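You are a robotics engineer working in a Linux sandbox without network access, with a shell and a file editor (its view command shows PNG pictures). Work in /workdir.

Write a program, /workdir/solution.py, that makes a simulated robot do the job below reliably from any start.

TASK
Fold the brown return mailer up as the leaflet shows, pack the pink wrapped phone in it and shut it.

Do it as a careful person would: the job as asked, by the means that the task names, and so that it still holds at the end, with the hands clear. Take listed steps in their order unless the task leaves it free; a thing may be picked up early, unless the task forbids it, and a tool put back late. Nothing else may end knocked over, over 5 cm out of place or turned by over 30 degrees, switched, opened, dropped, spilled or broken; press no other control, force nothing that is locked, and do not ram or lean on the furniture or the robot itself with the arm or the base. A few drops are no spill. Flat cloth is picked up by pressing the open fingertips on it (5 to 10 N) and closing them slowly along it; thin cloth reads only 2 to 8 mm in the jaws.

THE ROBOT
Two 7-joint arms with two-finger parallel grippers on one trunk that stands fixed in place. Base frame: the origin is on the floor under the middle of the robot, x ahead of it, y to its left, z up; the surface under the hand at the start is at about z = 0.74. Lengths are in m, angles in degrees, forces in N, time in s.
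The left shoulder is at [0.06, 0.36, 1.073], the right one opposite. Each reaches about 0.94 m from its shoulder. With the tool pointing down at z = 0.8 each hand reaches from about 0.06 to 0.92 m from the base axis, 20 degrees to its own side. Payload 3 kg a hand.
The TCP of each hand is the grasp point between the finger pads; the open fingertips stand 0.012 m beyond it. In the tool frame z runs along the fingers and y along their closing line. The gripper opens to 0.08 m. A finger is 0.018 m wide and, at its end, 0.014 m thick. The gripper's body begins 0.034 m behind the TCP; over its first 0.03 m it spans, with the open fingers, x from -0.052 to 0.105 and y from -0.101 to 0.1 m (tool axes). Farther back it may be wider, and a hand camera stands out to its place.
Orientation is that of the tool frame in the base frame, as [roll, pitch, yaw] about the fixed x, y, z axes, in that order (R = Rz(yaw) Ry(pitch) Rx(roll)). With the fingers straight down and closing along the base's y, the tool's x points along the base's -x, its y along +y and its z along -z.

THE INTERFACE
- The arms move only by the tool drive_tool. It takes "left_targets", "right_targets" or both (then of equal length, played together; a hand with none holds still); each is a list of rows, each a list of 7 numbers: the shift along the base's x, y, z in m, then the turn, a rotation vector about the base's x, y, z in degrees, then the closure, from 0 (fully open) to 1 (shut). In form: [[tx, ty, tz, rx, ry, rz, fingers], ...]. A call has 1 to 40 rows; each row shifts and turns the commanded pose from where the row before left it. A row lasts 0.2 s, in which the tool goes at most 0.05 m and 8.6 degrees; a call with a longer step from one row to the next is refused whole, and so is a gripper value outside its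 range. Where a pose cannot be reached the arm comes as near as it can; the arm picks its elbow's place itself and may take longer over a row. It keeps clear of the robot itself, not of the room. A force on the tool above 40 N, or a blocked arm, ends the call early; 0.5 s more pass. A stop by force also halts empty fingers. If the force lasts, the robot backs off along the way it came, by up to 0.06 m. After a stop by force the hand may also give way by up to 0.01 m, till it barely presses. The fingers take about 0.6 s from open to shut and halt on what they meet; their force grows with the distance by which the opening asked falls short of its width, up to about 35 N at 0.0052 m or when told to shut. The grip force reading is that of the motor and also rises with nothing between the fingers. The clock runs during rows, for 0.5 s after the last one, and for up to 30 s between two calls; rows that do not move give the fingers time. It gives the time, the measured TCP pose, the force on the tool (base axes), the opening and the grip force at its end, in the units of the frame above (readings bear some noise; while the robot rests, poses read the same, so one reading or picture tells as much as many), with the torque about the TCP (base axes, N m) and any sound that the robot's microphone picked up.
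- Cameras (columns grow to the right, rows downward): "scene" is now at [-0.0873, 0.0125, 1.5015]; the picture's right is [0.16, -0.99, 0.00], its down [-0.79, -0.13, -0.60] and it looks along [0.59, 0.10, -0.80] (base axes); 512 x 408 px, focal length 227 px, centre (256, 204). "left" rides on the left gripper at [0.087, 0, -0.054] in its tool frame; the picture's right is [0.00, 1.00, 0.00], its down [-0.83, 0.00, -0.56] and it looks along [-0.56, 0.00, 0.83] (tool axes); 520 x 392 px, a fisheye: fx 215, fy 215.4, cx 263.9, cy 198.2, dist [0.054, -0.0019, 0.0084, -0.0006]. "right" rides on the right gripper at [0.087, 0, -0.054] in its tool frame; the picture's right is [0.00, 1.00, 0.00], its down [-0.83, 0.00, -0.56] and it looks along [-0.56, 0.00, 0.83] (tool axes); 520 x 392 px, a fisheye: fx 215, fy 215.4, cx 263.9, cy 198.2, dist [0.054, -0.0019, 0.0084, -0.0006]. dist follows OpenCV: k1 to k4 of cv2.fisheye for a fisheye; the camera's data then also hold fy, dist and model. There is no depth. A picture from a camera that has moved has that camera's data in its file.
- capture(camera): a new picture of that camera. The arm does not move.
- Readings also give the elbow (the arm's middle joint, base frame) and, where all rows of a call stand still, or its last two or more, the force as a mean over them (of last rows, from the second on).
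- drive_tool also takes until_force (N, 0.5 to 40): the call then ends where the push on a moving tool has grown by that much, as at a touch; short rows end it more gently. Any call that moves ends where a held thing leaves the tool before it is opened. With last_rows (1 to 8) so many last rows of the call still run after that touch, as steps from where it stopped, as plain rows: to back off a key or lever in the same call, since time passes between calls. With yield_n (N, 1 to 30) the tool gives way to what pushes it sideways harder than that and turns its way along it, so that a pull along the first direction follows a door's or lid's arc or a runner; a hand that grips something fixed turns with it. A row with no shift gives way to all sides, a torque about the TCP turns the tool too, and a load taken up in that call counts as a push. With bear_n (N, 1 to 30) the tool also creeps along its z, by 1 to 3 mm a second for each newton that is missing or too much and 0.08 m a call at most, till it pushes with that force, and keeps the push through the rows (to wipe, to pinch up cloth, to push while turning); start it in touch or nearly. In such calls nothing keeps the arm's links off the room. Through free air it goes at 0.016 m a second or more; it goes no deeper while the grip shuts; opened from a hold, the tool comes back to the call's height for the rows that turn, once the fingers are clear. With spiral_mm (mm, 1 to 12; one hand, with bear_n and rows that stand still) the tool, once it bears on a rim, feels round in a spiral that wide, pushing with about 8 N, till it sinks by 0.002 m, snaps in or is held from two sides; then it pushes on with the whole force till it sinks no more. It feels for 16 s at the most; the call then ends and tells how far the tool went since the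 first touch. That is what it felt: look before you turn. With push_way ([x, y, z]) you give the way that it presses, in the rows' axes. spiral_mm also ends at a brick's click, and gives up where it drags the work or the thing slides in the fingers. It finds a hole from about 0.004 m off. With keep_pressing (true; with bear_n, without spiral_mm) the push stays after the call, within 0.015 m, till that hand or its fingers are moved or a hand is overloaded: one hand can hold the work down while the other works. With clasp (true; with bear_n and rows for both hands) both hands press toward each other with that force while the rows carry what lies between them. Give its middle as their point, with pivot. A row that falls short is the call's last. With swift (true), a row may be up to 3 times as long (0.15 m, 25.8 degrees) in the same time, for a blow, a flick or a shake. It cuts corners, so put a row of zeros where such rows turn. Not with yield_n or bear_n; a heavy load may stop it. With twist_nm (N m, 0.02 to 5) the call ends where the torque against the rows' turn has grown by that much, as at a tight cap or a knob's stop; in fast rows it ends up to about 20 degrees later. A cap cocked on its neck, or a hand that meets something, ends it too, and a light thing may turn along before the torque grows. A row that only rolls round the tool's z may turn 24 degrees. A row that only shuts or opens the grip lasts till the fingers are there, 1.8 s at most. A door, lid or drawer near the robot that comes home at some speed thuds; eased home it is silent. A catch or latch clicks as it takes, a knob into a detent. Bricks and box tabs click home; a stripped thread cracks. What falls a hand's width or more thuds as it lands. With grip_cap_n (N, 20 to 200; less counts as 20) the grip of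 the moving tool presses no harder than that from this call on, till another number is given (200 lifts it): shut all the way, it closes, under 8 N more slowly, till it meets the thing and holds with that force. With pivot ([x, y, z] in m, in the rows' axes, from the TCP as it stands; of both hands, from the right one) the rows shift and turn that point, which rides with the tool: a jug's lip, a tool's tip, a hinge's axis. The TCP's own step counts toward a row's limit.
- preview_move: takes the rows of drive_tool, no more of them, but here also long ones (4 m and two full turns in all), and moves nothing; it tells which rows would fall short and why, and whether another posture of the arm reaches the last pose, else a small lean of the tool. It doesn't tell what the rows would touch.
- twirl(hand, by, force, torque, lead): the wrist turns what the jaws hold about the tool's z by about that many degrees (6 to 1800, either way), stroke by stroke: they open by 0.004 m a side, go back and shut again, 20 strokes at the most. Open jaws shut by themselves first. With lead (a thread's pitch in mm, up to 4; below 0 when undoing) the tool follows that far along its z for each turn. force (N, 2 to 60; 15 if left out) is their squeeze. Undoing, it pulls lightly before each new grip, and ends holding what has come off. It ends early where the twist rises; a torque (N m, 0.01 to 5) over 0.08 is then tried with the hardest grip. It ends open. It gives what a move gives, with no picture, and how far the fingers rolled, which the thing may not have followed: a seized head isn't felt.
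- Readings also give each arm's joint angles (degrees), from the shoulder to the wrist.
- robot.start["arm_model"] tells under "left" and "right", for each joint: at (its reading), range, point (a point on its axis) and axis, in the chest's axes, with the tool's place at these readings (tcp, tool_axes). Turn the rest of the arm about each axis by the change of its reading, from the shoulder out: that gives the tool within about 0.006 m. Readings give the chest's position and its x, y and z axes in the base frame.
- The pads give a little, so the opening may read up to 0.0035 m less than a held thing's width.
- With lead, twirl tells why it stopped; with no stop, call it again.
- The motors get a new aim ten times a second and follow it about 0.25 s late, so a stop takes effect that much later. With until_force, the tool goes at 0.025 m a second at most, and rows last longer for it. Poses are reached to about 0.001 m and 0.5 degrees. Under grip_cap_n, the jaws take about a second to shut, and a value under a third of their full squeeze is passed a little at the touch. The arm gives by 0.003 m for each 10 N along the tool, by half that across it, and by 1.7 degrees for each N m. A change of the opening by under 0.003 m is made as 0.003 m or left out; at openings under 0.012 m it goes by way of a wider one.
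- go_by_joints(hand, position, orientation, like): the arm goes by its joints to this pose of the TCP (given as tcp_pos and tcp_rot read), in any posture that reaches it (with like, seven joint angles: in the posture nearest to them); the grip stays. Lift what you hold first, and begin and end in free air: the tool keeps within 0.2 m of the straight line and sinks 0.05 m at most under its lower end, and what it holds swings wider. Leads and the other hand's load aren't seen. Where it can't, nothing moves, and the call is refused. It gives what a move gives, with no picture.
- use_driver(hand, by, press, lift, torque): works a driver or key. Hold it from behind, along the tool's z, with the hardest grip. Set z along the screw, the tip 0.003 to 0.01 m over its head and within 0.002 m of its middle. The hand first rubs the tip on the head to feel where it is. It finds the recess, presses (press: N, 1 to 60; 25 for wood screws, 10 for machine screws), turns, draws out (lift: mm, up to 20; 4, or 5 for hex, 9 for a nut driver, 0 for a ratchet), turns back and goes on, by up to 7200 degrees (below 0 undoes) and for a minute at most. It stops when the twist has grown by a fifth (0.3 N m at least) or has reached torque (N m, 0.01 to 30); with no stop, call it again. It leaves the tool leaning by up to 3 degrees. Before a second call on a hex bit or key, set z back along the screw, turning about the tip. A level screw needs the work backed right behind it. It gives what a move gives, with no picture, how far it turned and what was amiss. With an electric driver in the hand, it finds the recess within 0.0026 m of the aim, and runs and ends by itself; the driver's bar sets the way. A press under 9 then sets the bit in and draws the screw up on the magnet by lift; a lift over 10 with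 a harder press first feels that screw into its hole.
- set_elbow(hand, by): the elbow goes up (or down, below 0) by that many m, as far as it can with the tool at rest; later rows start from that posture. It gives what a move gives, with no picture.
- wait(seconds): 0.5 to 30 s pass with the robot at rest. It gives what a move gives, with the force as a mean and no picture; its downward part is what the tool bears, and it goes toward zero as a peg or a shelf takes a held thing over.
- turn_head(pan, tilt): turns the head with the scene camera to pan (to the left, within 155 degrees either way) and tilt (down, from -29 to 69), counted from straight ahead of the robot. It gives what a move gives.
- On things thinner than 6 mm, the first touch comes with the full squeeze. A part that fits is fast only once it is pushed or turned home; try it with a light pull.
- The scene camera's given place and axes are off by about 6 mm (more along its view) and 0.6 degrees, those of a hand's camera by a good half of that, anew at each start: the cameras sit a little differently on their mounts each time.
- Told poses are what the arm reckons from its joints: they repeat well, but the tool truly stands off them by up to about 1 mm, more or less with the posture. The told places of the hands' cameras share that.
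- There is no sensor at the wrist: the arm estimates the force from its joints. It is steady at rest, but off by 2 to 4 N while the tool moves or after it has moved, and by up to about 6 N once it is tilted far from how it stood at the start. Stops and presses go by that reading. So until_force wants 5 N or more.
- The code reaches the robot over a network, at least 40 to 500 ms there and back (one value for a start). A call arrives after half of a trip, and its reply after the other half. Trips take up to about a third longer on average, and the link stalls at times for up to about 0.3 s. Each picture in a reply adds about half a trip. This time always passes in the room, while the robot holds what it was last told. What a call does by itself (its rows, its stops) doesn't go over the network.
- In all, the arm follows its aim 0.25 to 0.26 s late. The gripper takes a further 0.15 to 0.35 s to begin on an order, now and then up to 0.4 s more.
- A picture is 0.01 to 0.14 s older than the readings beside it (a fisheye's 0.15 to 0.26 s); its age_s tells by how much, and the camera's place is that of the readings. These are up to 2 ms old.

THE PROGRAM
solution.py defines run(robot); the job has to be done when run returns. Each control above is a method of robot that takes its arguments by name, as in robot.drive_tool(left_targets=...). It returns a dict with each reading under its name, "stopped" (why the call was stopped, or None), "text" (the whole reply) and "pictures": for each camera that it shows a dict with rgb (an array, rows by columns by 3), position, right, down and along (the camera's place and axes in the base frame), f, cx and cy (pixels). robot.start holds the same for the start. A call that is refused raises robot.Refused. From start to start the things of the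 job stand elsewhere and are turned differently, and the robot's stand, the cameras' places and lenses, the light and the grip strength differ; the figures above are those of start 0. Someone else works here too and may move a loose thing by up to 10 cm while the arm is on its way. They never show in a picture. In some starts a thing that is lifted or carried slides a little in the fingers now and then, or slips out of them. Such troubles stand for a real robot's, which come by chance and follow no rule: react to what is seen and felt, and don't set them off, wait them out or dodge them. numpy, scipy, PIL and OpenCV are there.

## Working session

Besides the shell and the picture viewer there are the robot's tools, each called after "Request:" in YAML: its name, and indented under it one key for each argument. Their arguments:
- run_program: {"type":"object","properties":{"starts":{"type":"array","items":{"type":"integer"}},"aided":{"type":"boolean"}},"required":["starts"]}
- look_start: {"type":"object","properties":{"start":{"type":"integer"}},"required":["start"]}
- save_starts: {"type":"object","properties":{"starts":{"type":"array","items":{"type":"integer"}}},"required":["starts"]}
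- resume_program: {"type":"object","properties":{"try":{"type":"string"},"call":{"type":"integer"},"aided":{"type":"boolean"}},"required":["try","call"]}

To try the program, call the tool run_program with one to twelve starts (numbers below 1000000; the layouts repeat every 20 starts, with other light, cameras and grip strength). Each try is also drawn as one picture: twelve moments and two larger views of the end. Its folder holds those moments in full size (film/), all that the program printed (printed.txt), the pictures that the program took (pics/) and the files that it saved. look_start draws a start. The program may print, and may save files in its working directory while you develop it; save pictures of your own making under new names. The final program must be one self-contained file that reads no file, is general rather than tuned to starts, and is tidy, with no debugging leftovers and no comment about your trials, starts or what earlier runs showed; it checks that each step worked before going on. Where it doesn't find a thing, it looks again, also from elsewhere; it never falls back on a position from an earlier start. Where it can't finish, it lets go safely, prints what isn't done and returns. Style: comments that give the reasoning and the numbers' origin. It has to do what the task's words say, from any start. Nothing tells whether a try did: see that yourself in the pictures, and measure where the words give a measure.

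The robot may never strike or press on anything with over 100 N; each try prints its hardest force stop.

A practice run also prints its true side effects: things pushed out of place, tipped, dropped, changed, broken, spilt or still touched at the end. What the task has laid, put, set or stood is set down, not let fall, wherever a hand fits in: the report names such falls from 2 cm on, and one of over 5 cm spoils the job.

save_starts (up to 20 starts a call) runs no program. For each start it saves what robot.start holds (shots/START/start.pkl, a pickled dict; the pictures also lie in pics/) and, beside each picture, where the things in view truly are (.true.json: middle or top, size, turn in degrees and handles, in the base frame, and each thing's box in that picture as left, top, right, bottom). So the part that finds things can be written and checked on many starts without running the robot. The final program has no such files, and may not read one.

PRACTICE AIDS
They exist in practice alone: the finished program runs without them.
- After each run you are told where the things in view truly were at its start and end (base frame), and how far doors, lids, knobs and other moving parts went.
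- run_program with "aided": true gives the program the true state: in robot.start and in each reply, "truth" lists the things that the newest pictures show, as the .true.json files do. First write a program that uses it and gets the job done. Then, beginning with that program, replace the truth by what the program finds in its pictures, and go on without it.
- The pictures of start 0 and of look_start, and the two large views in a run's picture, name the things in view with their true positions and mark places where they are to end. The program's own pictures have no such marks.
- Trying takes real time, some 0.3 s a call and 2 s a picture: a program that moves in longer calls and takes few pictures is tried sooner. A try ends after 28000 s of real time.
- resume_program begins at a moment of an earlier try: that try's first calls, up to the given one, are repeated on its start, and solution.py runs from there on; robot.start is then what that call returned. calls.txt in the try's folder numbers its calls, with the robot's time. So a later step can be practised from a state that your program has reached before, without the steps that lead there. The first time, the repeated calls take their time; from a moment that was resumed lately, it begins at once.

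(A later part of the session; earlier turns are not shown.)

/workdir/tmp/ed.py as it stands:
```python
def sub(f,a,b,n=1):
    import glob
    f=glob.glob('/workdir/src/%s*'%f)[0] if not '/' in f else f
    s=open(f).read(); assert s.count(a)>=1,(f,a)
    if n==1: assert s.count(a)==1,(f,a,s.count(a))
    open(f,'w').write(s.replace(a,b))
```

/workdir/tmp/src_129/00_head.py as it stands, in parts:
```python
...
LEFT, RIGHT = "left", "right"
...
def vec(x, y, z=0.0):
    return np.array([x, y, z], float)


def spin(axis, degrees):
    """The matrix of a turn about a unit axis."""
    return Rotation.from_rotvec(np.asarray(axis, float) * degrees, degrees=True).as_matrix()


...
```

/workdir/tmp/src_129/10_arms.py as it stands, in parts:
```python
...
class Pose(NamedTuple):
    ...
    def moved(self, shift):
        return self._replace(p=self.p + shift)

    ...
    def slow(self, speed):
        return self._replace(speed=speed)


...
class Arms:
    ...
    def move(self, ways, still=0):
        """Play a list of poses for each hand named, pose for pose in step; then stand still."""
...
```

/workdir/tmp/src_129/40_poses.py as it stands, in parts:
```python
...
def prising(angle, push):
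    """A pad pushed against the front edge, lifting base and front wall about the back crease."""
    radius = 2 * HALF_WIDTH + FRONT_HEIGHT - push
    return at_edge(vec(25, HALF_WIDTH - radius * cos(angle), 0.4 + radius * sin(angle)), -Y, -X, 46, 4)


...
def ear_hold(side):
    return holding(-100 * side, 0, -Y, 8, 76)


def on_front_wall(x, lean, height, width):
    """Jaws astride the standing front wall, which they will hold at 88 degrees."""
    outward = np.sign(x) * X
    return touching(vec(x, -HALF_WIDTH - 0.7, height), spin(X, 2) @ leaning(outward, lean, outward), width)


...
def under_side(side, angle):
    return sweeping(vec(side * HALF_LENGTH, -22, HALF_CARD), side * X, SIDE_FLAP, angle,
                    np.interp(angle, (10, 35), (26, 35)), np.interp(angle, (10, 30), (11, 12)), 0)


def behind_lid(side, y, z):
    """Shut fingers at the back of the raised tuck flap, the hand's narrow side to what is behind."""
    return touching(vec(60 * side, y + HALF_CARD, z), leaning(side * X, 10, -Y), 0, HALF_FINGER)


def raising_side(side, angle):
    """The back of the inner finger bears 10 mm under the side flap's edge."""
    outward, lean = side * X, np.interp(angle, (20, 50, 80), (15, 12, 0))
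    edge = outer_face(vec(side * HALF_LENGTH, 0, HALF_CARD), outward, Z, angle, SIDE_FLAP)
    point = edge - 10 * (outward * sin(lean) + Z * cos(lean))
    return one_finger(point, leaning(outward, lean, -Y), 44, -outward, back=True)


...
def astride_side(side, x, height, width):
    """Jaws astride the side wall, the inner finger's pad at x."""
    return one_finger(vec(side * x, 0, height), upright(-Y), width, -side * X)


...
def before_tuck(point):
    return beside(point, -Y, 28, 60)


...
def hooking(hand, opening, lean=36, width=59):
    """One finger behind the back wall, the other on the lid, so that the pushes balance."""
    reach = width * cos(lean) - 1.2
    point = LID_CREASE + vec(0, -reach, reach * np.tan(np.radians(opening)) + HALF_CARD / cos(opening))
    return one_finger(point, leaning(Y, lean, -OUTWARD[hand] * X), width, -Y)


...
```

Request:
resume_program:
  try: "131_start213"
  call: 117

```text
start 213: the program ran to its end; ended at 295 s after 49 calls; force stops 1, the hardest at 40 N; side effects: none; picture: runs/140_start213/film.png
truly, at the start (base frame, m): brown return mailer middle [0.504, 0.242, 0.741], turned -57.0 degrees; pink wrapped phone middle [0.4, -0.144, 0.751], turned 35.0 degrees; brown return mailer inside top [0.507, 0.244, 0.743], turned -57.0 degrees; brown return mailer left lid wing middle [0.575, 0.405, 0.741], turned to 0.0 degrees (shut 90.0, open 0.0); brown return mailer left back ear middle [0.504, 0.376, 0.741], turned to 0.0 degrees (shut 90.0, open 0.0); brown return mailer lid middle [0.627, 0.322, 0.741], turned to -0.0 degrees (shut 90.0, open 0.0); brown return mailer left wall top middle [0.427, 0.361, 0.741], turned to 0.0 degrees (shut 90.0, open 0.0); brown return mailer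 left outer wall middle [0.441, 0.34, 0.741], turned to -0.0 degrees (shut 90.0, open 0.0); brown return mailer left inner wall middle [0.413, 0.382, 0.741], turned to 0.0 degrees (shut 90.0, open 0.0); brown return mailer back wall middle [0.566, 0.283, 0.741], turned to -0.0 degrees (shut 90.0, open 0.0); brown return mailer tuck flap middle [0.685, 0.359, 0.741], turned to -0.0 degrees (shut 90.0, open 0.0); brown return mailer left front ear middle [0.382, 0.297, 0.741], turned to -0.0 degrees (shut 90.0, open 0.0); brown return mailer right front ear middle [0.504, 0.109, 0.741], turned to -0.0 degrees (shut 90.0, open 0.0); brown return mailer right inner wall middle [0.595, 0.102, 0.741], turned to 0.0 degrees (shut 90.0, open 0.0); brown return mailer right wall top middle [0.581, 0.123, 0.741], turned to 0.0 degrees (shut 90.0, open 0.0); brown return mailer right lid wing middle [0.681, 0.241, 0.741], turned to 0.0 degrees (shut 90.0, open 0.0)
truly, at the end (base frame, m): brown return mailer middle [0.458, 0.13, 0.742], turned 1.0 degrees; brown return mailer inside top [0.458, 0.134, 0.743], turned 1.0 degrees; brown return mailer front wall middle [0.459, 0.057, 0.745], turned to 9.2 degrees (shut 90.0, open 0.0); brown return mailer left front ear middle [0.347, 0.056, 0.745], turned to 0.0 degrees (shut 90.0, open 0.0); brown return mailer right outer wall middle [0.574, 0.131, 0.742], turned to 0.8 degrees (shut 90.0, open 0.0); brown return mailer back wall middle [0.457, 0.204, 0.746], turned to 12.3 degrees (shut 90.0, open 0.0); brown return mailer right front ear middle [0.57, 0.059, 0.745], turned to 0.2 degrees (shut 90.0, open 0.0); brown return mailer right wall top middle [0.6, 0.132, 0.742], turned to -0.0 degrees (shut 90.0, open 0.0); brown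 return mailer right back ear middle [0.569, 0.203, 0.746], turned to 0.1 degrees (shut 90.0, open 0.0); brown return mailer left outer wall middle [0.342, 0.129, 0.742], turned to 0.9 degrees (shut 90.0, open 0.0); brown return mailer right inner wall middle [0.625, 0.132, 0.743], turned to 0.0 degrees (shut 90.0, open 0.0); brown return mailer left wall top middle [0.316, 0.128, 0.742], turned to -0.0 degrees (shut 90.0, open 0.0); brown return mailer left back ear middle [0.345, 0.201, 0.746], turned to 0.0 degrees (shut 90.0, open 0.0); brown return mailer lid middle [0.456, 0.274, 0.762], turned to 0.1 degrees (shut 90.0, open 0.0); brown return mailer left inner wall middle [0.291, 0.128, 0.743], turned to 0.0 degrees (shut 90.0, open 0.0); brown return mailer right lid wing middle [0.554, 0.277, 0.762], turned to 0.2 degrees (shut 90.0, open 0.0)
truly, parts that move: brown return mailer left lid wing turns from 90 (shut) to 0 (open) degrees: 0 at the start, 0 to 0 on the way, 0 at the end; brown return mailer left back ear turns from 90 (shut) to 0 (open) degrees: 0 at the start, 0 to 0 on the way, 0 at the end; brown return mailer lid turns from 90 (shut) to 0 (open) degrees: -0 at the start, -0 to 0.3 on the way, 0.1 at the end; brown return mailer left wall top turns from 90 (shut) to 0 (open) degrees: 0 at the start, 0 to 0 on the way, -0 at the end; brown return mailer left outer wall turns from 90 (shut) to 0 (open) degrees: -0 at the start, -0 to 1.1 on the way, 0.9 at the end; brown return mailer left inner wall turns from 90 (shut) to 0 (open) degrees: 0 at the start, 0 to 0 on the way, 0 at the end; brown return mailer back wall turns from 90 (shut) to 0 (open) degrees: -0 at the start, -0 to 12.4 on the way, 12.3 at the end; brown return mailer tuck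 flap turns from 90 (shut) to 0 (open) degrees: -0 at the start, -0 to -0 on the way, -0 at the end
[480.  106.3 759.6] [0.2, 2.4, 5.1]
1.3 753 [(38, False, 757.4, 12.7), (32, False, 757.3, 11.1), (27, False, 757.3, 14.5), (22, False, 757.3, 14.4)]
1.3 754.5 [(38, False, 757.4, 8.3), (32, False, 757.4, 8.5), (27, False, 757.4, 9.2), (22, False, 757.3, 8.6)]
0.7 753 [(38, False, 757.2, 11.1), (32, False, 757.4, 14.0), (27, False, 757.3, 10.1), (22, False, 757.4, 11.3)]
0.7 754.5 [(38, False, 757.4, 10.5), (32, False, 757.4, 9.2), (27, False, 757.2, 7.8), (22, False, 757.4, 10.9)]
```

```bash
cd /workdir; awk 'length>120{print FILENAME":"FNR": "$0}' src/*.py
```

```text
src/10_arms.py:45:         return max(np.linalg.norm(self.p - other.p), 2 * np.degrees(Rotation.from_matrix(self.R @ other.R.T).magnitude()))
src/50_table.py:155:         hands += [(worker, under_side(side, 16).moved(side * 25 * X)), (worker, raising_side(side, 22).moved(side * 15 * X)),
src/50_table.py:156:                   (worker, behind_lid(side, 135, 162)), (holder, ear_hold(side)), (holder, on_front_wall(-56 * side, 27, 27, 48))]
src/50_table.py:179:         left, right = sorted((vec(*point, 2 * HALF_CARD) for point in pair), key=lambda point: -(spin(Z, yaw) @ point)[1])
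src/70_job.py:227:             arms.go(RIGHT, [prising(*at) for at in ((37, PRISE_PUSH), (31, 5.5), (25, 4.5), (20, 3), (17, 0), (17, -12))])
src/70_job.py:351:         arms.go(hand, [behind_lid(side, 75, 162), behind_lid(side, 75, 205), behind_lid(side, 0, 205).moved(side * 140 * X)])
src/70_job.py:367:         arms.go(hand, [astride_side(side, 59, 38, 38 if curled else 44).slow(5), astride_side(side, 61, 26, 36).slow(5)])
src/70_job.py:375:             arms.go(hand, [astride_side(side, 90.2 - width / 2, height, width) for height in (12, 12, 12, 10, 8)], still=1)
src/70_job.py:424:         arms.go(LEFT, [on_front_wall(x, lean, height, 36).slow(15) for x, lean, height in ((-60, 28, 58), (-110, 10, 90))])
src/70_job.py:528:             arms.move({hook: [hooking(hook, opening).moved(-2 * Z).slow(2)], pusher: [before_tuck(vec(0, y, z)).slow(2)]})
```

```bash
cd /workdir; python3 - <<'E'
exec(open('/workdir/tmp/ed.py').read())
sub('10','''        return max(np.linalg.norm(self.p - other.p), 2 * np.degrees(Rotation.from_matrix(self.R @ other.R.T).magnitude()))
''','''        turn = np.degrees(Rotation.from_matrix(self.R @ other.R.T).magnitude())
        return max(np.linalg.norm(self.p - other.p), 2 * turn)
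''')
sub('50','''        hands += [(worker, under_side(side, 16).moved(side * 25 * X)), (worker, raising_side(side, 22).moved(side * 15 * X)),
                  (worker, behind_lid(side, 135, 162)), (holder, ear_hold(side)), (holder, on_front_wall(-56 * side, 27, 27, 48))]
''','''        hands += [(worker, under_side(side, 16).moved(side * 25 * X)),
                  (worker, raising_side(side, 22).moved(side * 15 * X)), (worker, behind_lid(side, 135, 162)),
                  (holder, ear_hold(side)), (holder, on_front_wall(-56 * side, 27, 27, 48))]
''')
sub('50','''        left, right = sorted((vec(*point, 2 * HALF_CARD) for point in pair), key=lambda point: -(spin(Z, yaw) @ point)[1])
''','''        points = [vec(*point, 2 * HALF_CARD) for point in pair]
        left, right = sorted(points, key=lambda point: -(spin(Z, yaw) @ point)[1])
''')
sub('70','''            arms.go(RIGHT, [prising(*at) for at in ((37, PRISE_PUSH), (31, 5.5), (25, 4.5), (20, 3), (17, 0), (17, -12))])
''','''            back_down = ((37, PRISE_PUSH), (31, 5.5), (25, 4.5), (20, 3), (17, 0), (17, -12))
            arms.go(RIGHT, [prising(*at) for at in back_down])
''')
sub('70','''        arms.go(hand, [behind_lid(side, 75, 162), behind_lid(side, 75, 205), behind_lid(side, 0, 205).moved(side * 140 * X)])
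''','''        arms.go(hand, [behind_lid(side, 75, 162), behind_lid(side, 75, 205),
                       behind_lid(side, 0, 205).moved(side * 140 * X)])
''')
sub('70','''        arms.go(hand, [astride_side(side, 59, 38, 38 if curled else 44).slow(5), astride_side(side, 61, 26, 36).slow(5)])
''','''        arms.go(hand, [astride_side(side, *at).slow(5) for at in ((59, 38, 38 if curled else 44), (61, 26, 36))])
''')
sub('70','''            arms.go(hand, [astride_side(side, 90.2 - width / 2, height, width) for height in (12, 12, 12, 10, 8)], still=1)
''','''            arms.go(hand, [astride_side(side, 90.2 - width / 2, z, width) for z in (12, 12, 12, 10, 8)], still=1)
''')
sub('70','''        arms.go(LEFT, [on_front_wall(x, lean, height, 36).slow(15) for x, lean, height in ((-60, 28, 58), (-110, 10, 90))])
''','''        arms.go(LEFT, [on_front_wall(*at, 36).slow(15) for at in ((-60, 28, 58), (-110, 10, 90))])
''')
sub('70','''            arms.move({hook: [hooking(hook, opening).moved(-2 * Z).slow(2)], pusher: [before_tuck(vec(0, y, z)).slow(2)]})
''','''            arms.move({hook: [hooking(hook, opening).moved(-2 * Z).slow(2)],
                       pusher: [before_tuck(vec(0, y, z)).slow(2)]})
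''')
E
./mk.sh; awk 'length>120' solution.py | wc -l; cat src/00_head.py src/90_run.py; cp solution.py tmp/solution_141.py; rm -rf tmp/src_141; cp -r src tmp/src_141
```

```text
built 2100
0
"""Fold the return mailer as its leaflet shows, pack the phone in it and shut it.

Order of work: slide the flat blank to a free spot, raise the front and back walls, turn the
blank to face the robot, fold the four ears in, roll both side walls over into their slots, lay
the phone in, crease the lid's wings and tuck flap, and shut the lid.

Lengths are in mm, angles in degrees, forces in N. Most poses are given in the box frame: its
origin lies on the table under the middle of the base panel, x runs along the long side, y toward
the lid, z up. Side +1 is the end at +x, side -1 the other.
"""
from contextlib import suppress
from itertools import zip_longest
from typing import NamedTuple

import cv2
import numpy as np
from scipy import ndimage
from scipy.optimize import least_squares
from scipy.spatial.transform import Rotation

LEFT, RIGHT = "left", "right"
HANDS = (LEFT, RIGHT)
OUTWARD = {LEFT: 1, RIGHT: -1}  # the sign of the base's y on each hand's own side
X, Y, Z = np.eye(3)


class Snag(Exception):
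    """A step did not go as it should."""


class OutOfReach(Snag):
    """An arm came only near a pose."""

    def __init__(self, hands):
        super().__init__("a pose is out of reach")
        self.hands = list(hands)


def sin(degrees):
    return np.sin(np.radians(degrees))


def cos(degrees):
    return np.cos(np.radians(degrees))


def wrap(degrees):
    return (degrees + 180) % 360 - 180


def vec(x, y, z=0.0):
    return np.array([x, y, z], float)


def spin(axis, degrees):
    """The matrix of a turn about a unit axis."""
    return Rotation.from_rotvec(np.asarray(axis, float) * degrees, degrees=True).as_matrix()


def steps(first, last, most):
    """Even values from just after first up to last, no more than most apart."""
    return np.linspace(first, last, max(1, int(np.ceil(abs(last - first) / most))) + 1)[1:]


def run(robot):
    job = Job(robot)
    try:
        job.run()
    except (Snag, robot.Refused) as snag:
        job.let_go()
        print(f"Not done: could not {job.undone} ({snag}), nor do the steps after it.")
        return
    print("The mailer is folded, with the phone in it, and shut.")
```

Request:
run_program:
  starts: [211]

```text
start 211: the program ran to its end; ended at 865 s after 512 calls; force stops 0; side effects: none; picture: runs/141_start211/film.png
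truly, at the start (base frame, m): brown return mailer middle [0.435, -0.022, 0.741], turned -21.0 degrees; pink wrapped phone middle [0.513, -0.213, 0.751], turned 150.0 degrees; brown return mailer inside top [0.436, -0.018, 0.743], turned -21.0 degrees; leaflet middle [0.789, 0.041, 0.873], turned -91.0 degrees; brown return mailer right lid wing middle [0.578, 0.082, 0.741], turned to 0.0 degrees (shut 90.0, open 0.0); brown return mailer tuck flap middle [0.511, 0.18, 0.741], turned to -0.0 degrees (shut 90.0, open 0.0); brown return mailer lid middle [0.486, 0.115, 0.741], turned to -0.0 degrees (shut 90.0, open 0.0); brown return mailer right back ear middle [0.565, 0.007, 0.741], turned to 0.0 degrees (shut 90.0, open 0.0); brown return mailer back wall middle [0.461, 0.048, 0.741], turned to -0.0 degrees (shut 90.0, open 0.0); red front shell middle [0.514, -0.368, 0.751], turned -90.0 degrees; green keypad board middle [0.514, -0.453, 0.754], turned -90.0 degrees; brown return mailer right wall top middle [0.568, -0.072, 0.741], turned to 0.0 degrees (shut 90.0, open 0.0); brown return mailer right outer wall middle [0.543, -0.063, 0.741], turned to -0.0 degrees (shut 90.0, open 0.0); brown return mailer right inner wall middle [0.591, -0.081, 0.741], turned to 0.0 degrees (shut 90.0, open 0.0); brown return mailer left lid wing middle [0.395, 0.151, 0.741], turned to 0.0 degrees (shut 90.0, open 0.0); large parts board middle [0.457, -0.453, 0.746], turned -90.0 degrees
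truly, at the end (base frame, m): brown return mailer inside top [0.419, 0.089, 0.743], turned -90.0 degrees; brown return mailer right wall top middle [0.415, -0.001, 0.786], turned to 92.1 degrees (shut 90.0, open 0.0); brown return mailer left wall top middle [0.416, 0.18, 0.786], turned to 91.1 degrees (shut 90.0, open 0.0); brown return mailer right outer wall middle [0.415, -0.004, 0.764], turned to 89.4 degrees (shut 90.0, open 0.0); brown return mailer right lid wing middle [0.415, 0.009, 0.768], turned to 94.7 degrees (shut 90.0, open 0.0); brown return mailer left outer wall middle [0.416, 0.183, 0.764], turned to 89.4 degrees (shut 90.0, open 0.0); brown return mailer right inner wall middle [0.415, 0.003, 0.765], turned to 87.0 degrees (shut 90.0, open 0.0); brown return mailer left lid wing middle [0.415, 0.17, 0.768], turned to 95.4 degrees (shut 90.0, open 0.0); brown return mailer left inner wall middle [0.416, 0.176, 0.765], turned to 88.0 degrees (shut 90.0, open 0.0); brown return mailer lid middle [0.416, 0.089, 0.784], turned to 91.1 degrees (shut 90.0, open 0.0); brown return mailer back wall middle [0.466, 0.089, 0.764], turned to 91.5 degrees (shut 90.0, open 0.0); brown return mailer front wall middle [0.364, 0.089, 0.764], turned to 89.0 degrees (shut 90.0, open 0.0); white keypad middle [0.374, -0.368, 0.756], turned -90.0 degrees; red front shell middle [0.514, -0.368, 0.751], turned -90.0 degrees; leaflet middle [0.789, 0.041, 0.873], turned -91.0 degrees; small display middle [0.374, -0.453, 0.755], turned -90.0 degrees
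truly, parts that move: brown return mailer right lid wing turns from 90 (shut) to 0 (open) degrees: 0 at the start, -0.4 to 159.3 on the way, 94.7 at the end; brown return mailer tuck flap turns from 90 (shut) to 0 (open) degrees: -0 at the start, -0 to 118.6 on the way, 88.3 at the end; brown return mailer lid turns from 90 (shut) to 0 (open) degrees: -0 at the start, -61.2 to 91.1 on the way, 91.1 at the end; brown return mailer right back ear turns from 90 (shut) to 0 (open) degrees: 0 at the start, -24.9 to 162.6 on the way, 89.4 at the end; brown return mailer back wall turns from 90 (shut) to 0 (open) degrees: -0 at the start, -0 to 146.6 on the way, 91.5 at the end; brown return mailer right wall top turns from 90 (shut) to 0 (open) degrees: 0 at the start, 0 to 98.6 on the way, 92.1 at the end; brown return mailer right outer wall turns from 90 (shut) to 0 (open) degrees: -0 at the start, -0 to 90.6 on the way, 89.4 at the end; brown return mailer right inner wall turns from 90 (shut) to 0 (open) degrees: 0 at the start, 0 to 107.5 on the way, 87 at the end
Trying again to pack the phone: stopped in row 1 (right hand): the held thing left the tool; the commanded pose is now the measured one
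The mailer is folded, with the phone in it, and shut.
```

Request:
run_program:
  starts: [1060,1081,1022,1043,1067,1088,1053,1017,1076,1095]

```text
start 1060: the program ran to its end; ended at 913 s after 501 calls; force stops 0; side effects: none; picture: runs/142_start1060/film.png
truly, at the start (base frame, m): brown return mailer middle [0.511, 0.178, 0.741], turned 48.0 degrees; pink wrapped phone middle [0.455, -0.095, 0.751], turned -7.0 degrees; brown return mailer inside top [0.508, 0.181, 0.743], turned 48.0 degrees; brown return mailer left front ear middle [0.489, 0.047, 0.741], turned to -0.0 degrees (shut 90.0, open 0.0); brown return mailer left inner wall middle [0.399, 0.055, 0.741], turned to 0.0 degrees (shut 90.0, open 0.0); brown return mailer left wall top middle [0.415, 0.074, 0.741], turned to 0.0 degrees (shut 90.0, open 0.0); brown return mailer left outer wall middle [0.433, 0.093, 0.741], turned to -0.0 degrees (shut 90.0, open 0.0); brown return mailer lid middle [0.403, 0.277, 0.741], turned to -0.0 degrees (shut 90.0, open 0.0); brown return mailer back wall middle [0.456, 0.228, 0.741], turned to -0.0 degrees (shut 90.0, open 0.0); brown return mailer right lid wing middle [0.467, 0.35, 0.741], turned to 0.0 degrees (shut 90.0, open 0.0); brown return mailer front wall middle [0.566, 0.129, 0.741], turned to 0.0 degrees (shut 90.0, open 0.0); brown return mailer tuck flap middle [0.352, 0.324, 0.741], turned to -0.0 degrees (shut 90.0, open 0.0); brown return mailer right back ear middle [0.533, 0.31, 0.741], turned to 0.0 degrees (shut 90.0, open 0.0); brown return mailer left lid wing middle [0.336, 0.206, 0.741], turned to 0.0 degrees (shut 90.0, open 0.0); brown return mailer left back ear middle [0.382, 0.145, 0.741],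 turned to 0.0 degrees (shut 90.0, open 0.0); white keypad middle [0.424, -0.268, 0.756], turned -90.0 degrees
truly, at the end (base frame, m): brown return mailer left wall top middle [0.413, 0.184, 0.787], turned to 89.9 degrees (shut 90.0, open 0.0); brown return mailer right wall top middle [0.409, 0.003, 0.787], turned to 88.7 degrees (shut 90.0, open 0.0); brown return mailer left outer wall middle [0.413, 0.187, 0.764], turned to 89.4 degrees (shut 90.0, open 0.0); brown return mailer left lid wing middle [0.412, 0.174, 0.769], turned to 96.5 degrees (shut 90.0, open 0.0); brown return mailer right outer wall middle [0.409, 0.0, 0.764], turned to 89.4 degrees (shut 90.0, open 0.0); brown return mailer right lid wing middle [0.409, 0.013, 0.769], turned to 95.0 degrees (shut 90.0, open 0.0); brown return mailer left inner wall middle [0.413, 0.18, 0.765], turned to 89.1 degrees (shut 90.0, open 0.0); brown return mailer right inner wall middle [0.409, 0.007, 0.765], turned to 90.4 degrees (shut 90.0, open 0.0); brown return mailer lid middle [0.411, 0.094, 0.784], turned to 90.7 degrees (shut 90.0, open 0.0); brown return mailer back wall middle [0.462, 0.093, 0.764], turned to 91.6 degrees (shut 90.0, open 0.0); brown return mailer front wall middle [0.359, 0.095, 0.764], turned to 89.0 degrees (shut 90.0, open 0.0); white keypad middle [0.424, -0.268, 0.756], turned -90.0 degrees; red front shell middle [0.564, -0.268, 0.751], turned -90.0 degrees; small display middle [0.424, -0.353, 0.755], turned -90.0 degrees; large parts board middle [0.506, -0.354, 0.746], turned -90.0 degrees; green keypad board middle [0.564, -0.353, 0.754], turned -90.0 degrees
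truly, parts that move: brown return mailer left front ear turns from 90 (shut) to 0 (open) degrees: -0 at the start, -25.1 to 166.6 on the way, 89.4 at the end; brown return mailer left inner wall turns from 90 (shut) to 0 (open) degrees: 0 at the start, 0 to 106.7 on the way, 89.1 at the end; brown return mailer left wall top turns from 90 (shut) to 0 (open) degrees: 0 at the start, -0.1 to 99.4 on the way, 89.9 at the end; brown return mailer left outer wall turns from 90 (shut) to 0 (open) degrees: -0 at the start, -0.6 to 90.6 on the way, 89.4 at the end; brown return mailer lid turns from 90 (shut) to 0 (open) degrees: -0 at the start, -65.6 to 90.7 on the way, 90.7 at the end; brown return mailer back wall turns from 90 (shut) to 0 (open) degrees: -0 at the start, -0 to 148 on the way, 91.6 at the end; brown return mailer right lid wing turns from 90 (shut) to 0 (open) degrees: 0 at the start, 0 to 161 on the way, 95 at the end; brown return mailer front wall turns from 90 (shut) to 0 (open) degrees: 0 at the start, 0 to 145 on the way, 89 at the end
The mailer is folded, with the phone in it, and shut.

start 1081: the program ran to its end; ended at 833 s after 516 calls; force stops 0; side effects: none; picture: runs/142_start1081/film.png
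truly, at the start (base frame, m): brown return mailer middle [0.461, 0.094, 0.741], turned 118.0 degrees; pink wrapped phone middle [0.529, -0.228, 0.751], turned 158.0 degrees; brown return mailer inside top [0.458, 0.092, 0.743], turned 118.0 degrees; brown return mailer right front ear middle [0.472, 0.227, 0.741], turned to -0.0 degrees (shut 90.0, open 0.0); brown return mailer front wall middle [0.526, 0.129, 0.741], turned to 0.0 degrees (shut 90.0, open 0.0); brown return mailer right outer wall middle [0.406, 0.196, 0.741], turned to -0.0 degrees (shut 90.0, open 0.0); brown return mailer right wall top middle [0.393, 0.218, 0.741], turned to 0.0 degrees (shut 90.0, open 0.0); brown return mailer right inner wall middle [0.382, 0.24, 0.741], turned to 0.0 degrees (shut 90.0, open 0.0); brown return mailer left inner wall middle [0.541, -0.053, 0.741], turned to 0.0 degrees (shut 90.0, open 0.0); brown return mailer right back ear middle [0.344, 0.157, 0.741], turned to 0.0 degrees (shut 90.0, open 0.0); brown return mailer left wall top middle [0.529, -0.031, 0.741], turned to -0.0 degrees (shut 90.0, open 0.0); brown return mailer left back ear middle [0.45, -0.039, 0.741], turned to 0.0 degrees (shut 90.0, open 0.0); brown return mailer back wall middle [0.396, 0.058, 0.741], turned to -0.0 degrees (shut 90.0, open 0.0); brown return mailer left outer wall middle [0.516, -0.008, 0.741], turned to -0.0 degrees (shut 90.0, open 0.0); brown return mailer left front ear middle [0.578, 0.03, 0.741], turned to -0.0 degrees (shut 90.0, open 0.0); brown return mailer left lid wing middle [0.377, -0.063, 0.741], turned to 0.0 degrees (shut 90.0, open 0.0)
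truly, at the end (base frame, m): brown return mailer right wall top middle [0.411, 0.003, 0.787], turned to 86.9 degrees (shut 90.0, open 0.0); brown return mailer left wall top middle [0.419, 0.183, 0.786], turned to 93.9 degrees (shut 90.0, open 0.0); brown return mailer right outer wall middle [0.411, 0.0, 0.764], turned to 89.4 degrees (shut 90.0, open 0.0); brown return mailer right lid wing middle [0.411, 0.013, 0.769], turned to 94.3 degrees (shut 90.0, open 0.0); brown return mailer left outer wall middle [0.419, 0.187, 0.764], turned to 89.4 degrees (shut 90.0, open 0.0); brown return mailer left lid wing middle [0.418, 0.174, 0.769], turned to 95.2 degrees (shut 90.0, open 0.0); brown return mailer right inner wall middle [0.411, 0.007, 0.765], turned to 92.1 degrees (shut 90.0, open 0.0); brown return mailer left inner wall middle [0.419, 0.18, 0.764], turned to 85.2 degrees (shut 90.0, open 0.0); brown return mailer lid middle [0.415, 0.093, 0.784], turned to 90.8 degrees (shut 90.0, open 0.0); brown return mailer back wall middle [0.466, 0.091, 0.764], turned to 91.5 degrees (shut 90.0, open 0.0); brown return mailer front wall middle [0.363, 0.096, 0.764], turned to 89.0 degrees (shut 90.0, open 0.0); white keypad middle [0.424, -0.368, 0.756], turned -90.0 degrees; red front shell middle [0.564, -0.368, 0.751], turned -90.0 degrees; leaflet middle [0.807, 0.046, 0.873], turned -95.0 degrees; small display middle [0.424, -0.453, 0.755], turned -90.0 degrees
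truly, parts that move: brown return mailer right front ear turns from 90 (shut) to 0 (open) degrees: -0 at the start, -25.1 to 167.9 on the way, 89.4 at the end; brown return mailer front wall turns from 90 (shut) to 0 (open) degrees: 0 at the start, 0 to 145 on the way, 89 at the end; brown return mailer right outer wall turns from 90 (shut) to 0 (open) degrees: -0 at the start, -0 to 90.6 on the way, 89.4 at the end; brown return mailer right wall top turns from 90 (shut) to 0 (open) degrees: 0 at the start, 0 to 99 on the way, 86.9 at the end; brown return mailer right inner wall turns from 90 (shut) to 0 (open) degrees: 0 at the start, 0 to 109 on the way, 92.1 at the end; brown return mailer left inner wall turns from 90 (shut) to 0 (open) degrees: 0 at the start, 0 to 99.2 on the way, 85.2 at the end; brown return mailer right back ear turns from 90 (shut) to 0 (open) degrees: 0 at the start, -27 to 161.9 on the way, 89.4 at the end; brown return mailer left wall top turns from 90 (shut) to 0 (open) degrees: -0 at the start, -0.2 to 99.4 on the way, 93.9 at the end
The mailer is folded, with the phone in it, and shut.

start 1022: the program ran to its end; ended at 924 s after 480 calls; force stops 0; side effects: none; picture: runs/142_start1022/film.png
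truly, at the start (base frame, m): brown return mailer middle [0.411, 0.102, 0.741], turned -28.0 degrees; pink wrapped phone middle [0.456, -0.1, 0.751], turned 1.0 degrees; brown return mailer inside top [0.413, 0.105, 0.743], turned -28.0 degrees; brown return mailer tuck flap middle [0.512, 0.291, 0.741], turned to -0.0 degrees (shut 90.0, open 0.0); brown return mailer lid middle [0.48, 0.231, 0.741], turned to -0.0 degrees (shut 90.0, open 0.0); brown return mailer left lid wing middle [0.394, 0.278, 0.741], turned to 0.0 degrees (shut 90.0, open 0.0); red front shell middle [0.464, -0.318, 0.751], turned -90.0 degrees; brown return mailer right lid wing middle [0.567, 0.186, 0.741], turned to 0.0 degrees (shut 90.0, open 0.0); leaflet middle [0.726, 0.158, 0.873], turned -99.0 degrees; magnifying glass middle [0.76, 0.46, 0.749], turned -173.0 degrees; brown return mailer back wall middle [0.446, 0.167, 0.741], turned to -0.0 degrees (shut 90.0, open 0.0); tape dispenser middle [0.81, -0.23, 0.776], turned -98.0 degrees; green keypad board middle [0.464, -0.403, 0.754], turned -90.0 degrees; brown return mailer left back ear middle [0.347, 0.218, 0.741], turned to 0.0 degrees (shut 90.0, open 0.0); brown return mailer right front ear middle [0.476, -0.015, 0.741], turned to -0.0 degrees (shut 90.0, open 0.0); brown return mailer right back ear middle [0.544, 0.113, 0.741], turned to 0.0 degrees (shut 90.0, open 0.0)
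truly, at the end (base frame, m): brown return mailer inside top [0.354, 0.071, 0.743], turned -93.0 degrees; brown return mailer left wall top middle [0.354, 0.161, 0.786], turned to 94.6 degrees (shut 90.0, open 0.0); brown return mailer right wall top middle [0.345, -0.019, 0.786], turned to 91.7 degrees (shut 90.0, open 0.0); brown return mailer left outer wall middle [0.354, 0.165, 0.764], turned to 89.4 degrees (shut 90.0, open 0.0); brown return mailer left lid wing middle [0.353, 0.152, 0.769], turned to 95.7 degrees (shut 90.0, open 0.0); brown return mailer right outer wall middle [0.345, -0.022, 0.764], turned to 89.4 degrees (shut 90.0, open 0.0); brown return mailer right lid wing middle [0.345, -0.009, 0.769], turned to 95.3 degrees (shut 90.0, open 0.0); brown return mailer left inner wall middle [0.354, 0.158, 0.764], turned to 84.4 degrees (shut 90.0, open 0.0); brown return mailer right inner wall middle [0.346, -0.015, 0.765], turned to 87.3 degrees (shut 90.0, open 0.0); brown return mailer lid middle [0.35, 0.071, 0.784], turned to 90.8 degrees (shut 90.0, open 0.0); brown return mailer back wall middle [0.4, 0.069, 0.764], turned to 91.5 degrees (shut 90.0, open 0.0); brown return mailer front wall middle [0.298, 0.074, 0.764], turned to 89.0 degrees (shut 90.0, open 0.0); white keypad middle [0.324, -0.318, 0.756], turned -90.0 degrees; red front shell middle [0.464, -0.318, 0.751], turned -90.0 degrees; leaflet middle [0.726, 0.158, 0.873], turned -99.0 degrees; green keypad board middle [0.464, -0.403, 0.754], turned -90.0 degrees
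truly, parts that move: brown return mailer tuck flap turns from 90 (shut) to 0 (open) degrees: -0 at the start, -0.2 to 120.5 on the way, 88.7 at the end; brown return mailer lid turns from 90 (shut) to 0 (open) degrees: -0 at the start, -64.5 to 90.8 on the way, 90.8 at the end; brown return mailer left lid wing turns from 90 (shut) to 0 (open) degrees: 0 at the start, -0.8 to 157.2 on the way, 95.7 at the end; brown return mailer right lid wing turns from 90 (shut) to 0 (open) degrees: 0 at the start, -0.1 to 165 on the way, 95.3 at the end; brown return mailer back wall turns from 90 (shut) to 0 (open) degrees: -0 at the start, -0 to 146.9 on the way, 91.5 at the end; brown return mailer left back ear turns from 90 (shut) to 0 (open) degrees: 0 at the start, -25.9 to 161.8 on the way, 89.4 at the end; brown return mailer right front ear turns from 90 (shut) to 0 (open) degrees: -0 at the start, -27.9 to 168.1 on the way, 89.4 at the end; brown return mailer right back ear turns from 90 (shut) to 0 (open) degrees: 0 at the start, -25.9 to 162.9 on the way, 89.4 at the end
The mailer is folded, with the phone in it, and shut.

start 1043: the program ran to its end; ended at 1255 s after 871 calls; force stops 0; side effects: none; picture: runs/142_start1043/film.png
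truly, at the start (base frame, m): brown return mailer middle [0.469, 0.141, 0.741], turned -39.0 degrees; pink wrapped phone middle [0.502, -0.094, 0.751], turned 8.0 degrees; brown return mailer inside top [0.472, 0.144, 0.743], turned -39.0 degrees; red front shell middle [0.564, -0.218, 0.751], turned -90.0 degrees; brown return mailer left lid wing middle [0.487, 0.317, 0.741], turned to 0.0 degrees (shut 90.0, open 0.0); brown return mailer lid middle [0.562, 0.254, 0.741], turned to -0.0 degrees (shut 90.0, open 0.0); brown return mailer left back ear middle [0.429, 0.268, 0.741], turned to 0.0 degrees (shut 90.0, open 0.0); brown return mailer tuck flap middle [0.606, 0.307, 0.741], turned to -0.0 degrees (shut 90.0, open 0.0); brown return mailer back wall middle [0.516, 0.198, 0.741], turned to -0.0 degrees (shut 90.0, open 0.0); brown return mailer right front ear middle [0.51, 0.014, 0.741], turned to -0.0 degrees (shut 90.0, open 0.0); brown return mailer right inner wall middle [0.599, 0.035, 0.741], turned to 0.0 degrees (shut 90.0, open 0.0); white keypad middle [0.424, -0.218, 0.756], turned -90.0 degrees; brown return mailer right wall top middle [0.579, 0.051, 0.741], turned to 0.0 degrees (shut 90.0, open 0.0); green keypad board middle [0.564, -0.303, 0.754], turned -90.0 degrees; brown return mailer left outer wall middle [0.38, 0.214, 0.741], turned to -0.0 degrees (shut 90.0, open 0.0); brown return mailer right outer wall middle [0.559, 0.067, 0.741], turned to -0.0 degrees (shut 90.0, open 0.0)
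truly, at the end (base frame, m): brown return mailer middle [0.45, 0.192, 0.741], turned -89.0 degrees; pink wrapped phone middle [0.662, -0.093, 0.751], turned 0.0 degrees; brown return mailer inside top [0.454, 0.192, 0.743], turned -89.0 degrees; brown return mailer right lid wing middle [0.503, 0.095, 0.838], turned to -0.1 degrees (shut 90.0, open 0.0); brown return mailer left lid wing middle [0.501, 0.29, 0.838], turned to -0.4 degrees (shut 90.0, open 0.0); brown return mailer tuck flap middle [0.503, 0.192, 0.905], turned to 0.9 degrees (shut 90.0, open 0.0); brown return mailer right wall top middle [0.451, 0.101, 0.786], turned to 93.2 degrees (shut 90.0, open 0.0); brown return mailer left wall top middle [0.449, 0.282, 0.786], turned to 91.4 degrees (shut 90.0, open 0.0); brown return mailer lid middle [0.502, 0.192, 0.836], turned to -0.5 degrees (shut 90.0, open 0.0); brown return mailer right outer wall middle [0.451, 0.098, 0.764], turned to 89.4 degrees (shut 90.0, open 0.0); brown return mailer left outer wall middle [0.449, 0.285, 0.764], turned to 89.4 degrees (shut 90.0, open 0.0); brown return mailer right inner wall middle [0.451, 0.105, 0.764], turned to 85.9 degrees (shut 90.0, open 0.0); brown return mailer left inner wall middle [0.449, 0.278, 0.765], turned to 87.7 degrees (shut 90.0, open 0.0); brown return mailer back wall middle [0.501, 0.192, 0.764], turned to 89.7 degrees (shut 90.0, open 0.0); brown return mailer front wall middle [0.398, 0.191, 0.764], turned to 89.4 degrees (shut 90.0, open 0.0); white keypad middle [0.424, -0.218, 0.756], turned -90.0 degrees
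truly, parts that move: brown return mailer left lid wing turns from 90 (shut) to 0 (open) degrees: 0 at the start, -0.5 to 0.1 on the way, -0.4 at the end; brown return mailer lid turns from 90 (shut) to 0 (open) degrees: -0 at the start, -2 to 8 on the way, -0.5 at the end; brown return mailer left back ear turns from 90 (shut) to 0 (open) degrees: 0 at the start, -27.3 to 164.5 on the way, 89.4 at the end; brown return mailer tuck flap turns from 90 (shut) to 0 (open) degrees: -0 at the start, -0 to 1.4 on the way, 0.9 at the end; brown return mailer back wall turns from 90 (shut) to 0 (open) degrees: -0 at the start, -0 to 147.3 on the way, 89.7 at the end; brown return mailer right front ear turns from 90 (shut) to 0 (open) degrees: -0 at the start, -25.6 to 169.7 on the way, 89.4 at the end; brown return mailer right inner wall turns from 90 (shut) to 0 (open) degrees: 0 at the start, 0 to 98.3 on the way, 85.9 at the end; brown return mailer right wall top turns from 90 (shut) to 0 (open) degrees: 0 at the start, 0 to 99 on the way, 93.2 at the end
Trying again to pack the phone: the phone does not stay where it was seen
Trying again to pack the phone: the phone does not stay where it was seen
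Trying again to pack the phone: the phone does not stay where it was seen
Trying again to pack the phone: the phone does not stay where it was seen
Trying again to pack the phone: the phone does not stay where it was seen
Trying again to pack the phone: the phone does not stay where it was seen
Not done: could not pack the phone (it does not work after several tries), nor do the steps after it.

start 1067: the program ran to its end; ended at 823 s after 493 calls; force stops 0; side effects: none; picture: runs/142_start1067/film.png
truly, at the start (base frame, m): brown return mailer middle [0.461, 0.134, 0.741], turned -22.0 degrees; pink wrapped phone middle [0.508, -0.07, 0.751], turned 84.0 degrees; brown return mailer inside top [0.463, 0.138, 0.743], turned -22.0 degrees; brown return mailer right front ear middle [0.539, 0.025, 0.741], turned to -0.0 degrees (shut 90.0, open 0.0); brown return mailer front wall middle [0.434, 0.065, 0.741], turned to 0.0 degrees (shut 90.0, open 0.0); brown return mailer left lid wing middle [0.426, 0.308, 0.741], turned to 0.0 degrees (shut 90.0, open 0.0); brown return mailer left back ear middle [0.384, 0.243, 0.741], turned to 0.0 degrees (shut 90.0, open 0.0); brown return mailer right outer wall middle [0.569, 0.091, 0.741], turned to -0.0 degrees (shut 90.0, open 0.0); brown return mailer lid middle [0.516, 0.27, 0.741], turned to -0.0 degrees (shut 90.0, open 0.0); red front shell middle [0.514, -0.268, 0.751], turned -90.0 degrees; brown return mailer right wall top middle [0.593, 0.081, 0.741], turned to 0.0 degrees (shut 90.0, open 0.0); brown return mailer tuck flap middle [0.541, 0.334, 0.741], turned to -0.0 degrees (shut 90.0, open 0.0); brown return mailer right inner wall middle [0.617, 0.072, 0.741], turned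 to 0.0 degrees (shut 90.0, open 0.0); brown return mailer back wall middle [0.489, 0.203, 0.741], turned to -0.0 degrees (shut 90.0, open 0.0); white keypad middle [0.374, -0.268, 0.756], turned -90.0 degrees; brown return mailer left outer wall middle [0.354, 0.177, 0.741], turned to -0.0 degrees (shut 90.0, open 0.0)
truly, at the end (base frame, m): brown return mailer right wall top middle [0.396, 0.007, 0.787], turned to 89.3 degrees (shut 90.0, open 0.0); brown return mailer left wall top middle [0.395, 0.188, 0.786], turned to 93.0 degrees (shut 90.0, open 0.0); brown return mailer right outer wall middle [0.396, 0.004, 0.764], turned to 89.4 degrees (shut 90.0, open 0.0); brown return mailer right lid wing middle [0.396, 0.017, 0.769], turned to 95.0 degrees (shut 90.0, open 0.0); brown return mailer right inner wall middle [0.396, 0.011, 0.765], turned to 89.7 degrees (shut 90.0, open 0.0); brown return mailer left outer wall middle [0.395, 0.191, 0.764], turned to 89.4 degrees (shut 90.0, open 0.0); brown return mailer left lid wing middle [0.394, 0.178, 0.769], turned to 95.2 degrees (shut 90.0, open 0.0); brown return mailer left inner wall middle [0.395, 0.184, 0.764], turned to 86.1 degrees (shut 90.0, open 0.0); brown return mailer lid middle [0.396, 0.098, 0.785], turned to 90.6 degrees (shut 90.0, open 0.0); brown return mailer back wall middle [0.446, 0.098, 0.764], turned to 91.6 degrees (shut 90.0, open 0.0); brown return mailer front wall middle [0.344, 0.097, 0.764], turned to 88.9 degrees (shut 90.0, open 0.0); white keypad middle [0.374, -0.268, 0.756], turned -90.0 degrees; red front shell middle [0.514, -0.268, 0.751], turned -90.0 degrees; small display middle [0.374, -0.353, 0.755], turned -90.0 degrees; large parts board middle [0.457, -0.353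, 0.746], turned -90.0 degrees; green keypad board middle [0.514, -0.353, 0.754], turned -90.0 degrees
truly, parts that move: brown return mailer right front ear turns from 90 (shut) to 0 (open) degrees: -0 at the start, -27.8 to 166.9 on the way, 89.4 at the end; brown return mailer front wall turns from 90 (shut) to 0 (open) degrees: 0 at the start, 0 to 146 on the way, 88.9 at the end; brown return mailer left lid wing turns from 90 (shut) to 0 (open) degrees: 0 at the start, -0.7 to 158.1 on the way, 95.2 at the end; brown return mailer left back ear turns from 90 (shut) to 0 (open) degrees: 0 at the start, -23.5 to 163.6 on the way, 89.4 at the end; brown return mailer right outer wall turns from 90 (shut) to 0 (open) degrees: -0 at the start, -0 to 90.6 on the way, 89.4 at the end; brown return mailer lid turns from 90 (shut) to 0 (open) degrees: -0 at the start, -65.1 to 90.6 on the way, 90.6 at the end; brown return mailer right wall top turns from 90 (shut) to 0 (open) degrees: 0 at the start, 0 to 98.9 on the way, 89.3 at the end; brown return mailer tuck flap turns from 90 (shut) to 0 (open) degrees: -0 at the start, -0.2 to 120.2 on the way, 88.8 at the end
The mailer is folded, with the phone in it, and shut.

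start 1088: the program ran to its end; ended at 1029 s after 573 calls; force stops 2, the hardest at 40 N; side effects: none; picture: runs/142_start1088/film.png
truly, at the start (base frame, m): brown return mailer middle [0.449, 0.175, 0.741], turned -54.0 degrees; pink wrapped phone middle [0.614, -0.053, 0.751], turned 10.0 degrees; brown return mailer inside top [0.453, 0.177, 0.743], turned -54.0 degrees; red front shell middle [0.564, -0.268, 0.751], turned -90.0 degrees; brown return mailer left lid wing middle [0.513, 0.341, 0.741], turned to 0.0 degrees (shut 90.0, open 0.0); green keypad board middle [0.564, -0.353, 0.754], turned -90.0 degrees; brown return mailer left back ear middle [0.443, 0.308, 0.741], turned to 0.0 degrees (shut 90.0, open 0.0); brown return mailer lid middle [0.568, 0.261, 0.741], turned to -0.0 degrees (shut 90.0, open 0.0); brown return mailer tuck flap middle [0.624, 0.3, 0.741], turned to -0.0 degrees (shut 90.0, open 0.0); brown return mailer right inner wall middle [0.547, 0.039, 0.741], turned to 0.0 degrees (shut 90.0, open 0.0); brown return mailer back wall middle [0.51, 0.218, 0.741], turned to -0.0 degrees (shut 90.0, open 0.0); white keypad middle [0.424, -0.268, 0.756], turned -90.0 degrees; large parts board middle [0.506, -0.354, 0.746], turned -90.0 degrees; brown return mailer left outer wall middle [0.382, 0.269, 0.741], turned to -0.0 degrees (shut 90.0, open 0.0); brown return mailer left wall top middle [0.367, 0.29, 0.741], turned to 0.0 degrees (shut 90.0, open 0.0); brown return mailer left inner wall middle [0.352, 0.311, 0.741], turned to 0.0 degrees (shut 90.0, open 0.0)
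truly, at the end (base frame, m): brown return mailer right wall top middle [0.412, 0.0, 0.787], turned to 87.5 degrees (shut 90.0, open 0.0); brown return mailer left wall top middle [0.415, 0.18, 0.787], turned to 90.0 degrees (shut 90.0, open 0.0); brown return mailer right outer wall middle [0.412, -0.004, 0.764], turned to 89.4 degrees (shut 90.0, open 0.0); brown return mailer left outer wall middle [0.415, 0.183, 0.764], turned to 89.4 degrees (shut 90.0, open 0.0); brown return mailer right lid wing middle [0.412, 0.009, 0.768], turned to 95.3 degrees (shut 90.0, open 0.0); brown return mailer left lid wing middle [0.414, 0.17, 0.768], turned to 95.0 degrees (shut 90.0, open 0.0); brown return mailer right inner wall middle [0.412, 0.003, 0.765], turned to 91.6 degrees (shut 90.0, open 0.0); brown return mailer left inner wall middle [0.415, 0.176, 0.765], turned to 89.1 degrees (shut 90.0, open 0.0); brown return mailer lid middle [0.414, 0.09, 0.784], turned to 91.1 degrees (shut 90.0, open 0.0); brown return mailer back wall middle [0.464, 0.089, 0.764], turned to 91.5 degrees (shut 90.0, open 0.0); brown return mailer front wall middle [0.361, 0.091, 0.764], turned to 89.0 degrees (shut 90.0, open 0.0); white keypad middle [0.424, -0.268, 0.756], turned -90.0 degrees; red front shell middle [0.564, -0.268, 0.751], turned -90.0 degrees; small display middle [0.424, -0.353, 0.755], turned -90.0 degrees; large parts board middle [0.506, -0.354, 0.746], turned -90.0 degrees; green keypad board middle [0.564, -0.353, 0.754], turned -90.0 degrees
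truly, parts that move: brown return mailer left lid wing turns from 90 (shut) to 0 (open) degrees: 0 at the start, -0.8 to 159.8 on the way, 95 at the end; brown return mailer left back ear turns from 90 (shut) to 0 (open) degrees: 0 at the start, -27.8 to 165.1 on the way, 89.4 at the end; brown return mailer lid turns from 90 (shut) to 0 (open) degrees: -0 at the start, -64 to 91.1 on the way, 91.1 at the end; brown return mailer tuck flap turns from 90 (shut) to 0 (open) degrees: -0 at the start, -0.9 to 119.5 on the way, 88.3 at the end; brown return mailer right inner wall turns from 90 (shut) to 0 (open) degrees: 0 at the start, 0 to 110 on the way, 91.6 at the end; brown return mailer back wall turns from 90 (shut) to 0 (open) degrees: -0 at the start, -0 to 147.9 on the way, 91.5 at the end; brown return mailer left outer wall turns from 90 (shut) to 0 (open) degrees: -0 at the start, -0.7 to 90.6 on the way, 89.4 at the end; brown return mailer left wall top turns from 90 (shut) to 0 (open) degrees: 0 at the start, -0.2 to 99.4 on the way, 90 at the end
Trying again to raise the front wall: stopped in row 19 (left hand): the force on the tool passed its limit at 40 N (the readings are from after the stop); the commanded pose is now the measured one
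Trying again to raise the front wall: stopped in row 17 (left hand): the force on the tool passed its limit at 40 N (the readings are from after the stop); the commanded pose is now the measured one
The mailer is folded, with the phone in it, and shut.

start 1053: the program ran to its end; ended at 875 s after 534 calls; force stops 0; side effects: none; picture: runs/142_start1053/film.png
truly, at the start (base frame, m): brown return mailer middle [0.504, 0.242, 0.741], turned -57.0 degrees; pink wrapped phone middle [0.4, -0.144, 0.751], turned 35.0 degrees; brown return mailer inside top [0.507, 0.244, 0.743], turned -57.0 degrees; brown return mailer left outer wall middle [0.441, 0.339, 0.741], turned to -0.0 degrees (shut 90.0, open 0.0); brown return mailer left front ear middle [0.382, 0.296, 0.741], turned to -0.0 degrees (shut 90.0, open 0.0); brown return mailer left wall top middle [0.427, 0.361, 0.741], turned to 0.0 degrees (shut 90.0, open 0.0); brown return mailer left inner wall middle [0.413, 0.382, 0.741], turned to 0.0 degrees (shut 90.0, open 0.0); brown return mailer left back ear middle [0.504, 0.375, 0.741], turned to 0.0 degrees (shut 90.0, open 0.0); brown return mailer front wall middle [0.442, 0.202, 0.741], turned to 0.0 degrees (shut 90.0, open 0.0); brown return mailer back wall middle [0.566, 0.282, 0.741], turned to -0.0 degrees (shut 90.0, open 0.0); brown return mailer right front ear middle [0.504, 0.109, 0.741], turned to -0.0 degrees (shut 90.0, open 0.0); brown return mailer left lid wing middle [0.575, 0.405, 0.741], turned to 0.0 degrees (shut 90.0, open 0.0); brown return mailer lid middle [0.627, 0.322, 0.741], turned to -0.0 degrees (shut 90.0, open 0.0); brown return mailer right outer wall middle [0.567, 0.145, 0.741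], turned to -0.0 degrees (shut 90.0, open 0.0); brown return mailer right inner wall middle [0.595, 0.102, 0.741], turned to 0.0 degrees (shut 90.0, open 0.0); brown return mailer right wall top middle [0.581, 0.123, 0.741], turned to 0.0 degrees (shut 90.0, open 0.0)
truly, at the end (base frame, m): brown return mailer left wall top middle [0.415, 0.185, 0.787], turned to 90.3 degrees (shut 90.0, open 0.0); brown return mailer right wall top middle [0.408, 0.005, 0.787], turned to 89.9 degrees (shut 90.0, open 0.0); brown return mailer left lid wing middle [0.414, 0.176, 0.769], turned to 95.3 degrees (shut 90.0, open 0.0); brown return mailer left outer wall middle [0.415, 0.189, 0.764], turned to 89.4 degrees (shut 90.0, open 0.0); brown return mailer right outer wall middle [0.408, 0.002, 0.764], turned to 89.4 degrees (shut 90.0, open 0.0); brown return mailer left inner wall middle [0.415, 0.182, 0.765], turned to 88.8 degrees (shut 90.0, open 0.0); brown return mailer right lid wing middle [0.408, 0.015, 0.769], turned to 95.0 degrees (shut 90.0, open 0.0); brown return mailer right inner wall middle [0.408, 0.009, 0.765], turned to 89.1 degrees (shut 90.0, open 0.0); brown return mailer lid middle [0.412, 0.095, 0.785], turned to 90.4 degrees (shut 90.0, open 0.0); brown return mailer back wall middle [0.463, 0.093, 0.764], turned to 91.5 degrees (shut 90.0, open 0.0); brown return mailer front wall middle [0.36, 0.097, 0.764], turned to 89.0 degrees (shut 90.0, open 0.0); white keypad middle [0.424, -0.318, 0.756], turned -90.0 degrees; red front shell middle [0.564, -0.318, 0.751], turned -90.0 degrees; small display middle [0.424, -0.403, 0.755], turned -90.0 degrees; large parts board middle [0.506, -0.404, 0.746], turned -90.0 degrees; green keypad board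 middle [0.564, -0.403, 0.754], turned -90.0 degrees
truly, parts that move: brown return mailer left outer wall turns from 90 (shut) to 0 (open) degrees: -0 at the start, -0.6 to 90.6 on the way, 89.4 at the end; brown return mailer left front ear turns from 90 (shut) to 0 (open) degrees: -0 at the start, -27.4 to 168 on the way, 89.4 at the end; brown return mailer left wall top turns from 90 (shut) to 0 (open) degrees: 0 at the start, -0.1 to 99.4 on the way, 90.3 at the end; brown return mailer left inner wall turns from 90 (shut) to 0 (open) degrees: 0 at the start, 0 to 107 on the way, 88.8 at the end; brown return mailer left back ear turns from 90 (shut) to 0 (open) degrees: 0 at the start, -21.9 to 161.4 on the way, 89.4 at the end; brown return mailer front wall turns from 90 (shut) to 0 (open) degrees: 0 at the start, 0 to 145.8 on the way, 89 at the end; brown return mailer back wall turns from 90 (shut) to 0 (open) degrees: -0 at the start, -0 to 145.5 on the way, 91.5 at the end; brown return mailer right front ear turns from 90 (shut) to 0 (open) degrees: -0 at the start, -27.4 to 171.5 on the way, 89.4 at the end
Trying again to slide the blank to a free spot: a finger has come down on the phone
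The mailer is folded, with the phone in it, and shut.

start 1017: the program ran to its end; ended at 797 s after 466 calls; force stops 0; side effects: none; picture: runs/142_start1017/film.png
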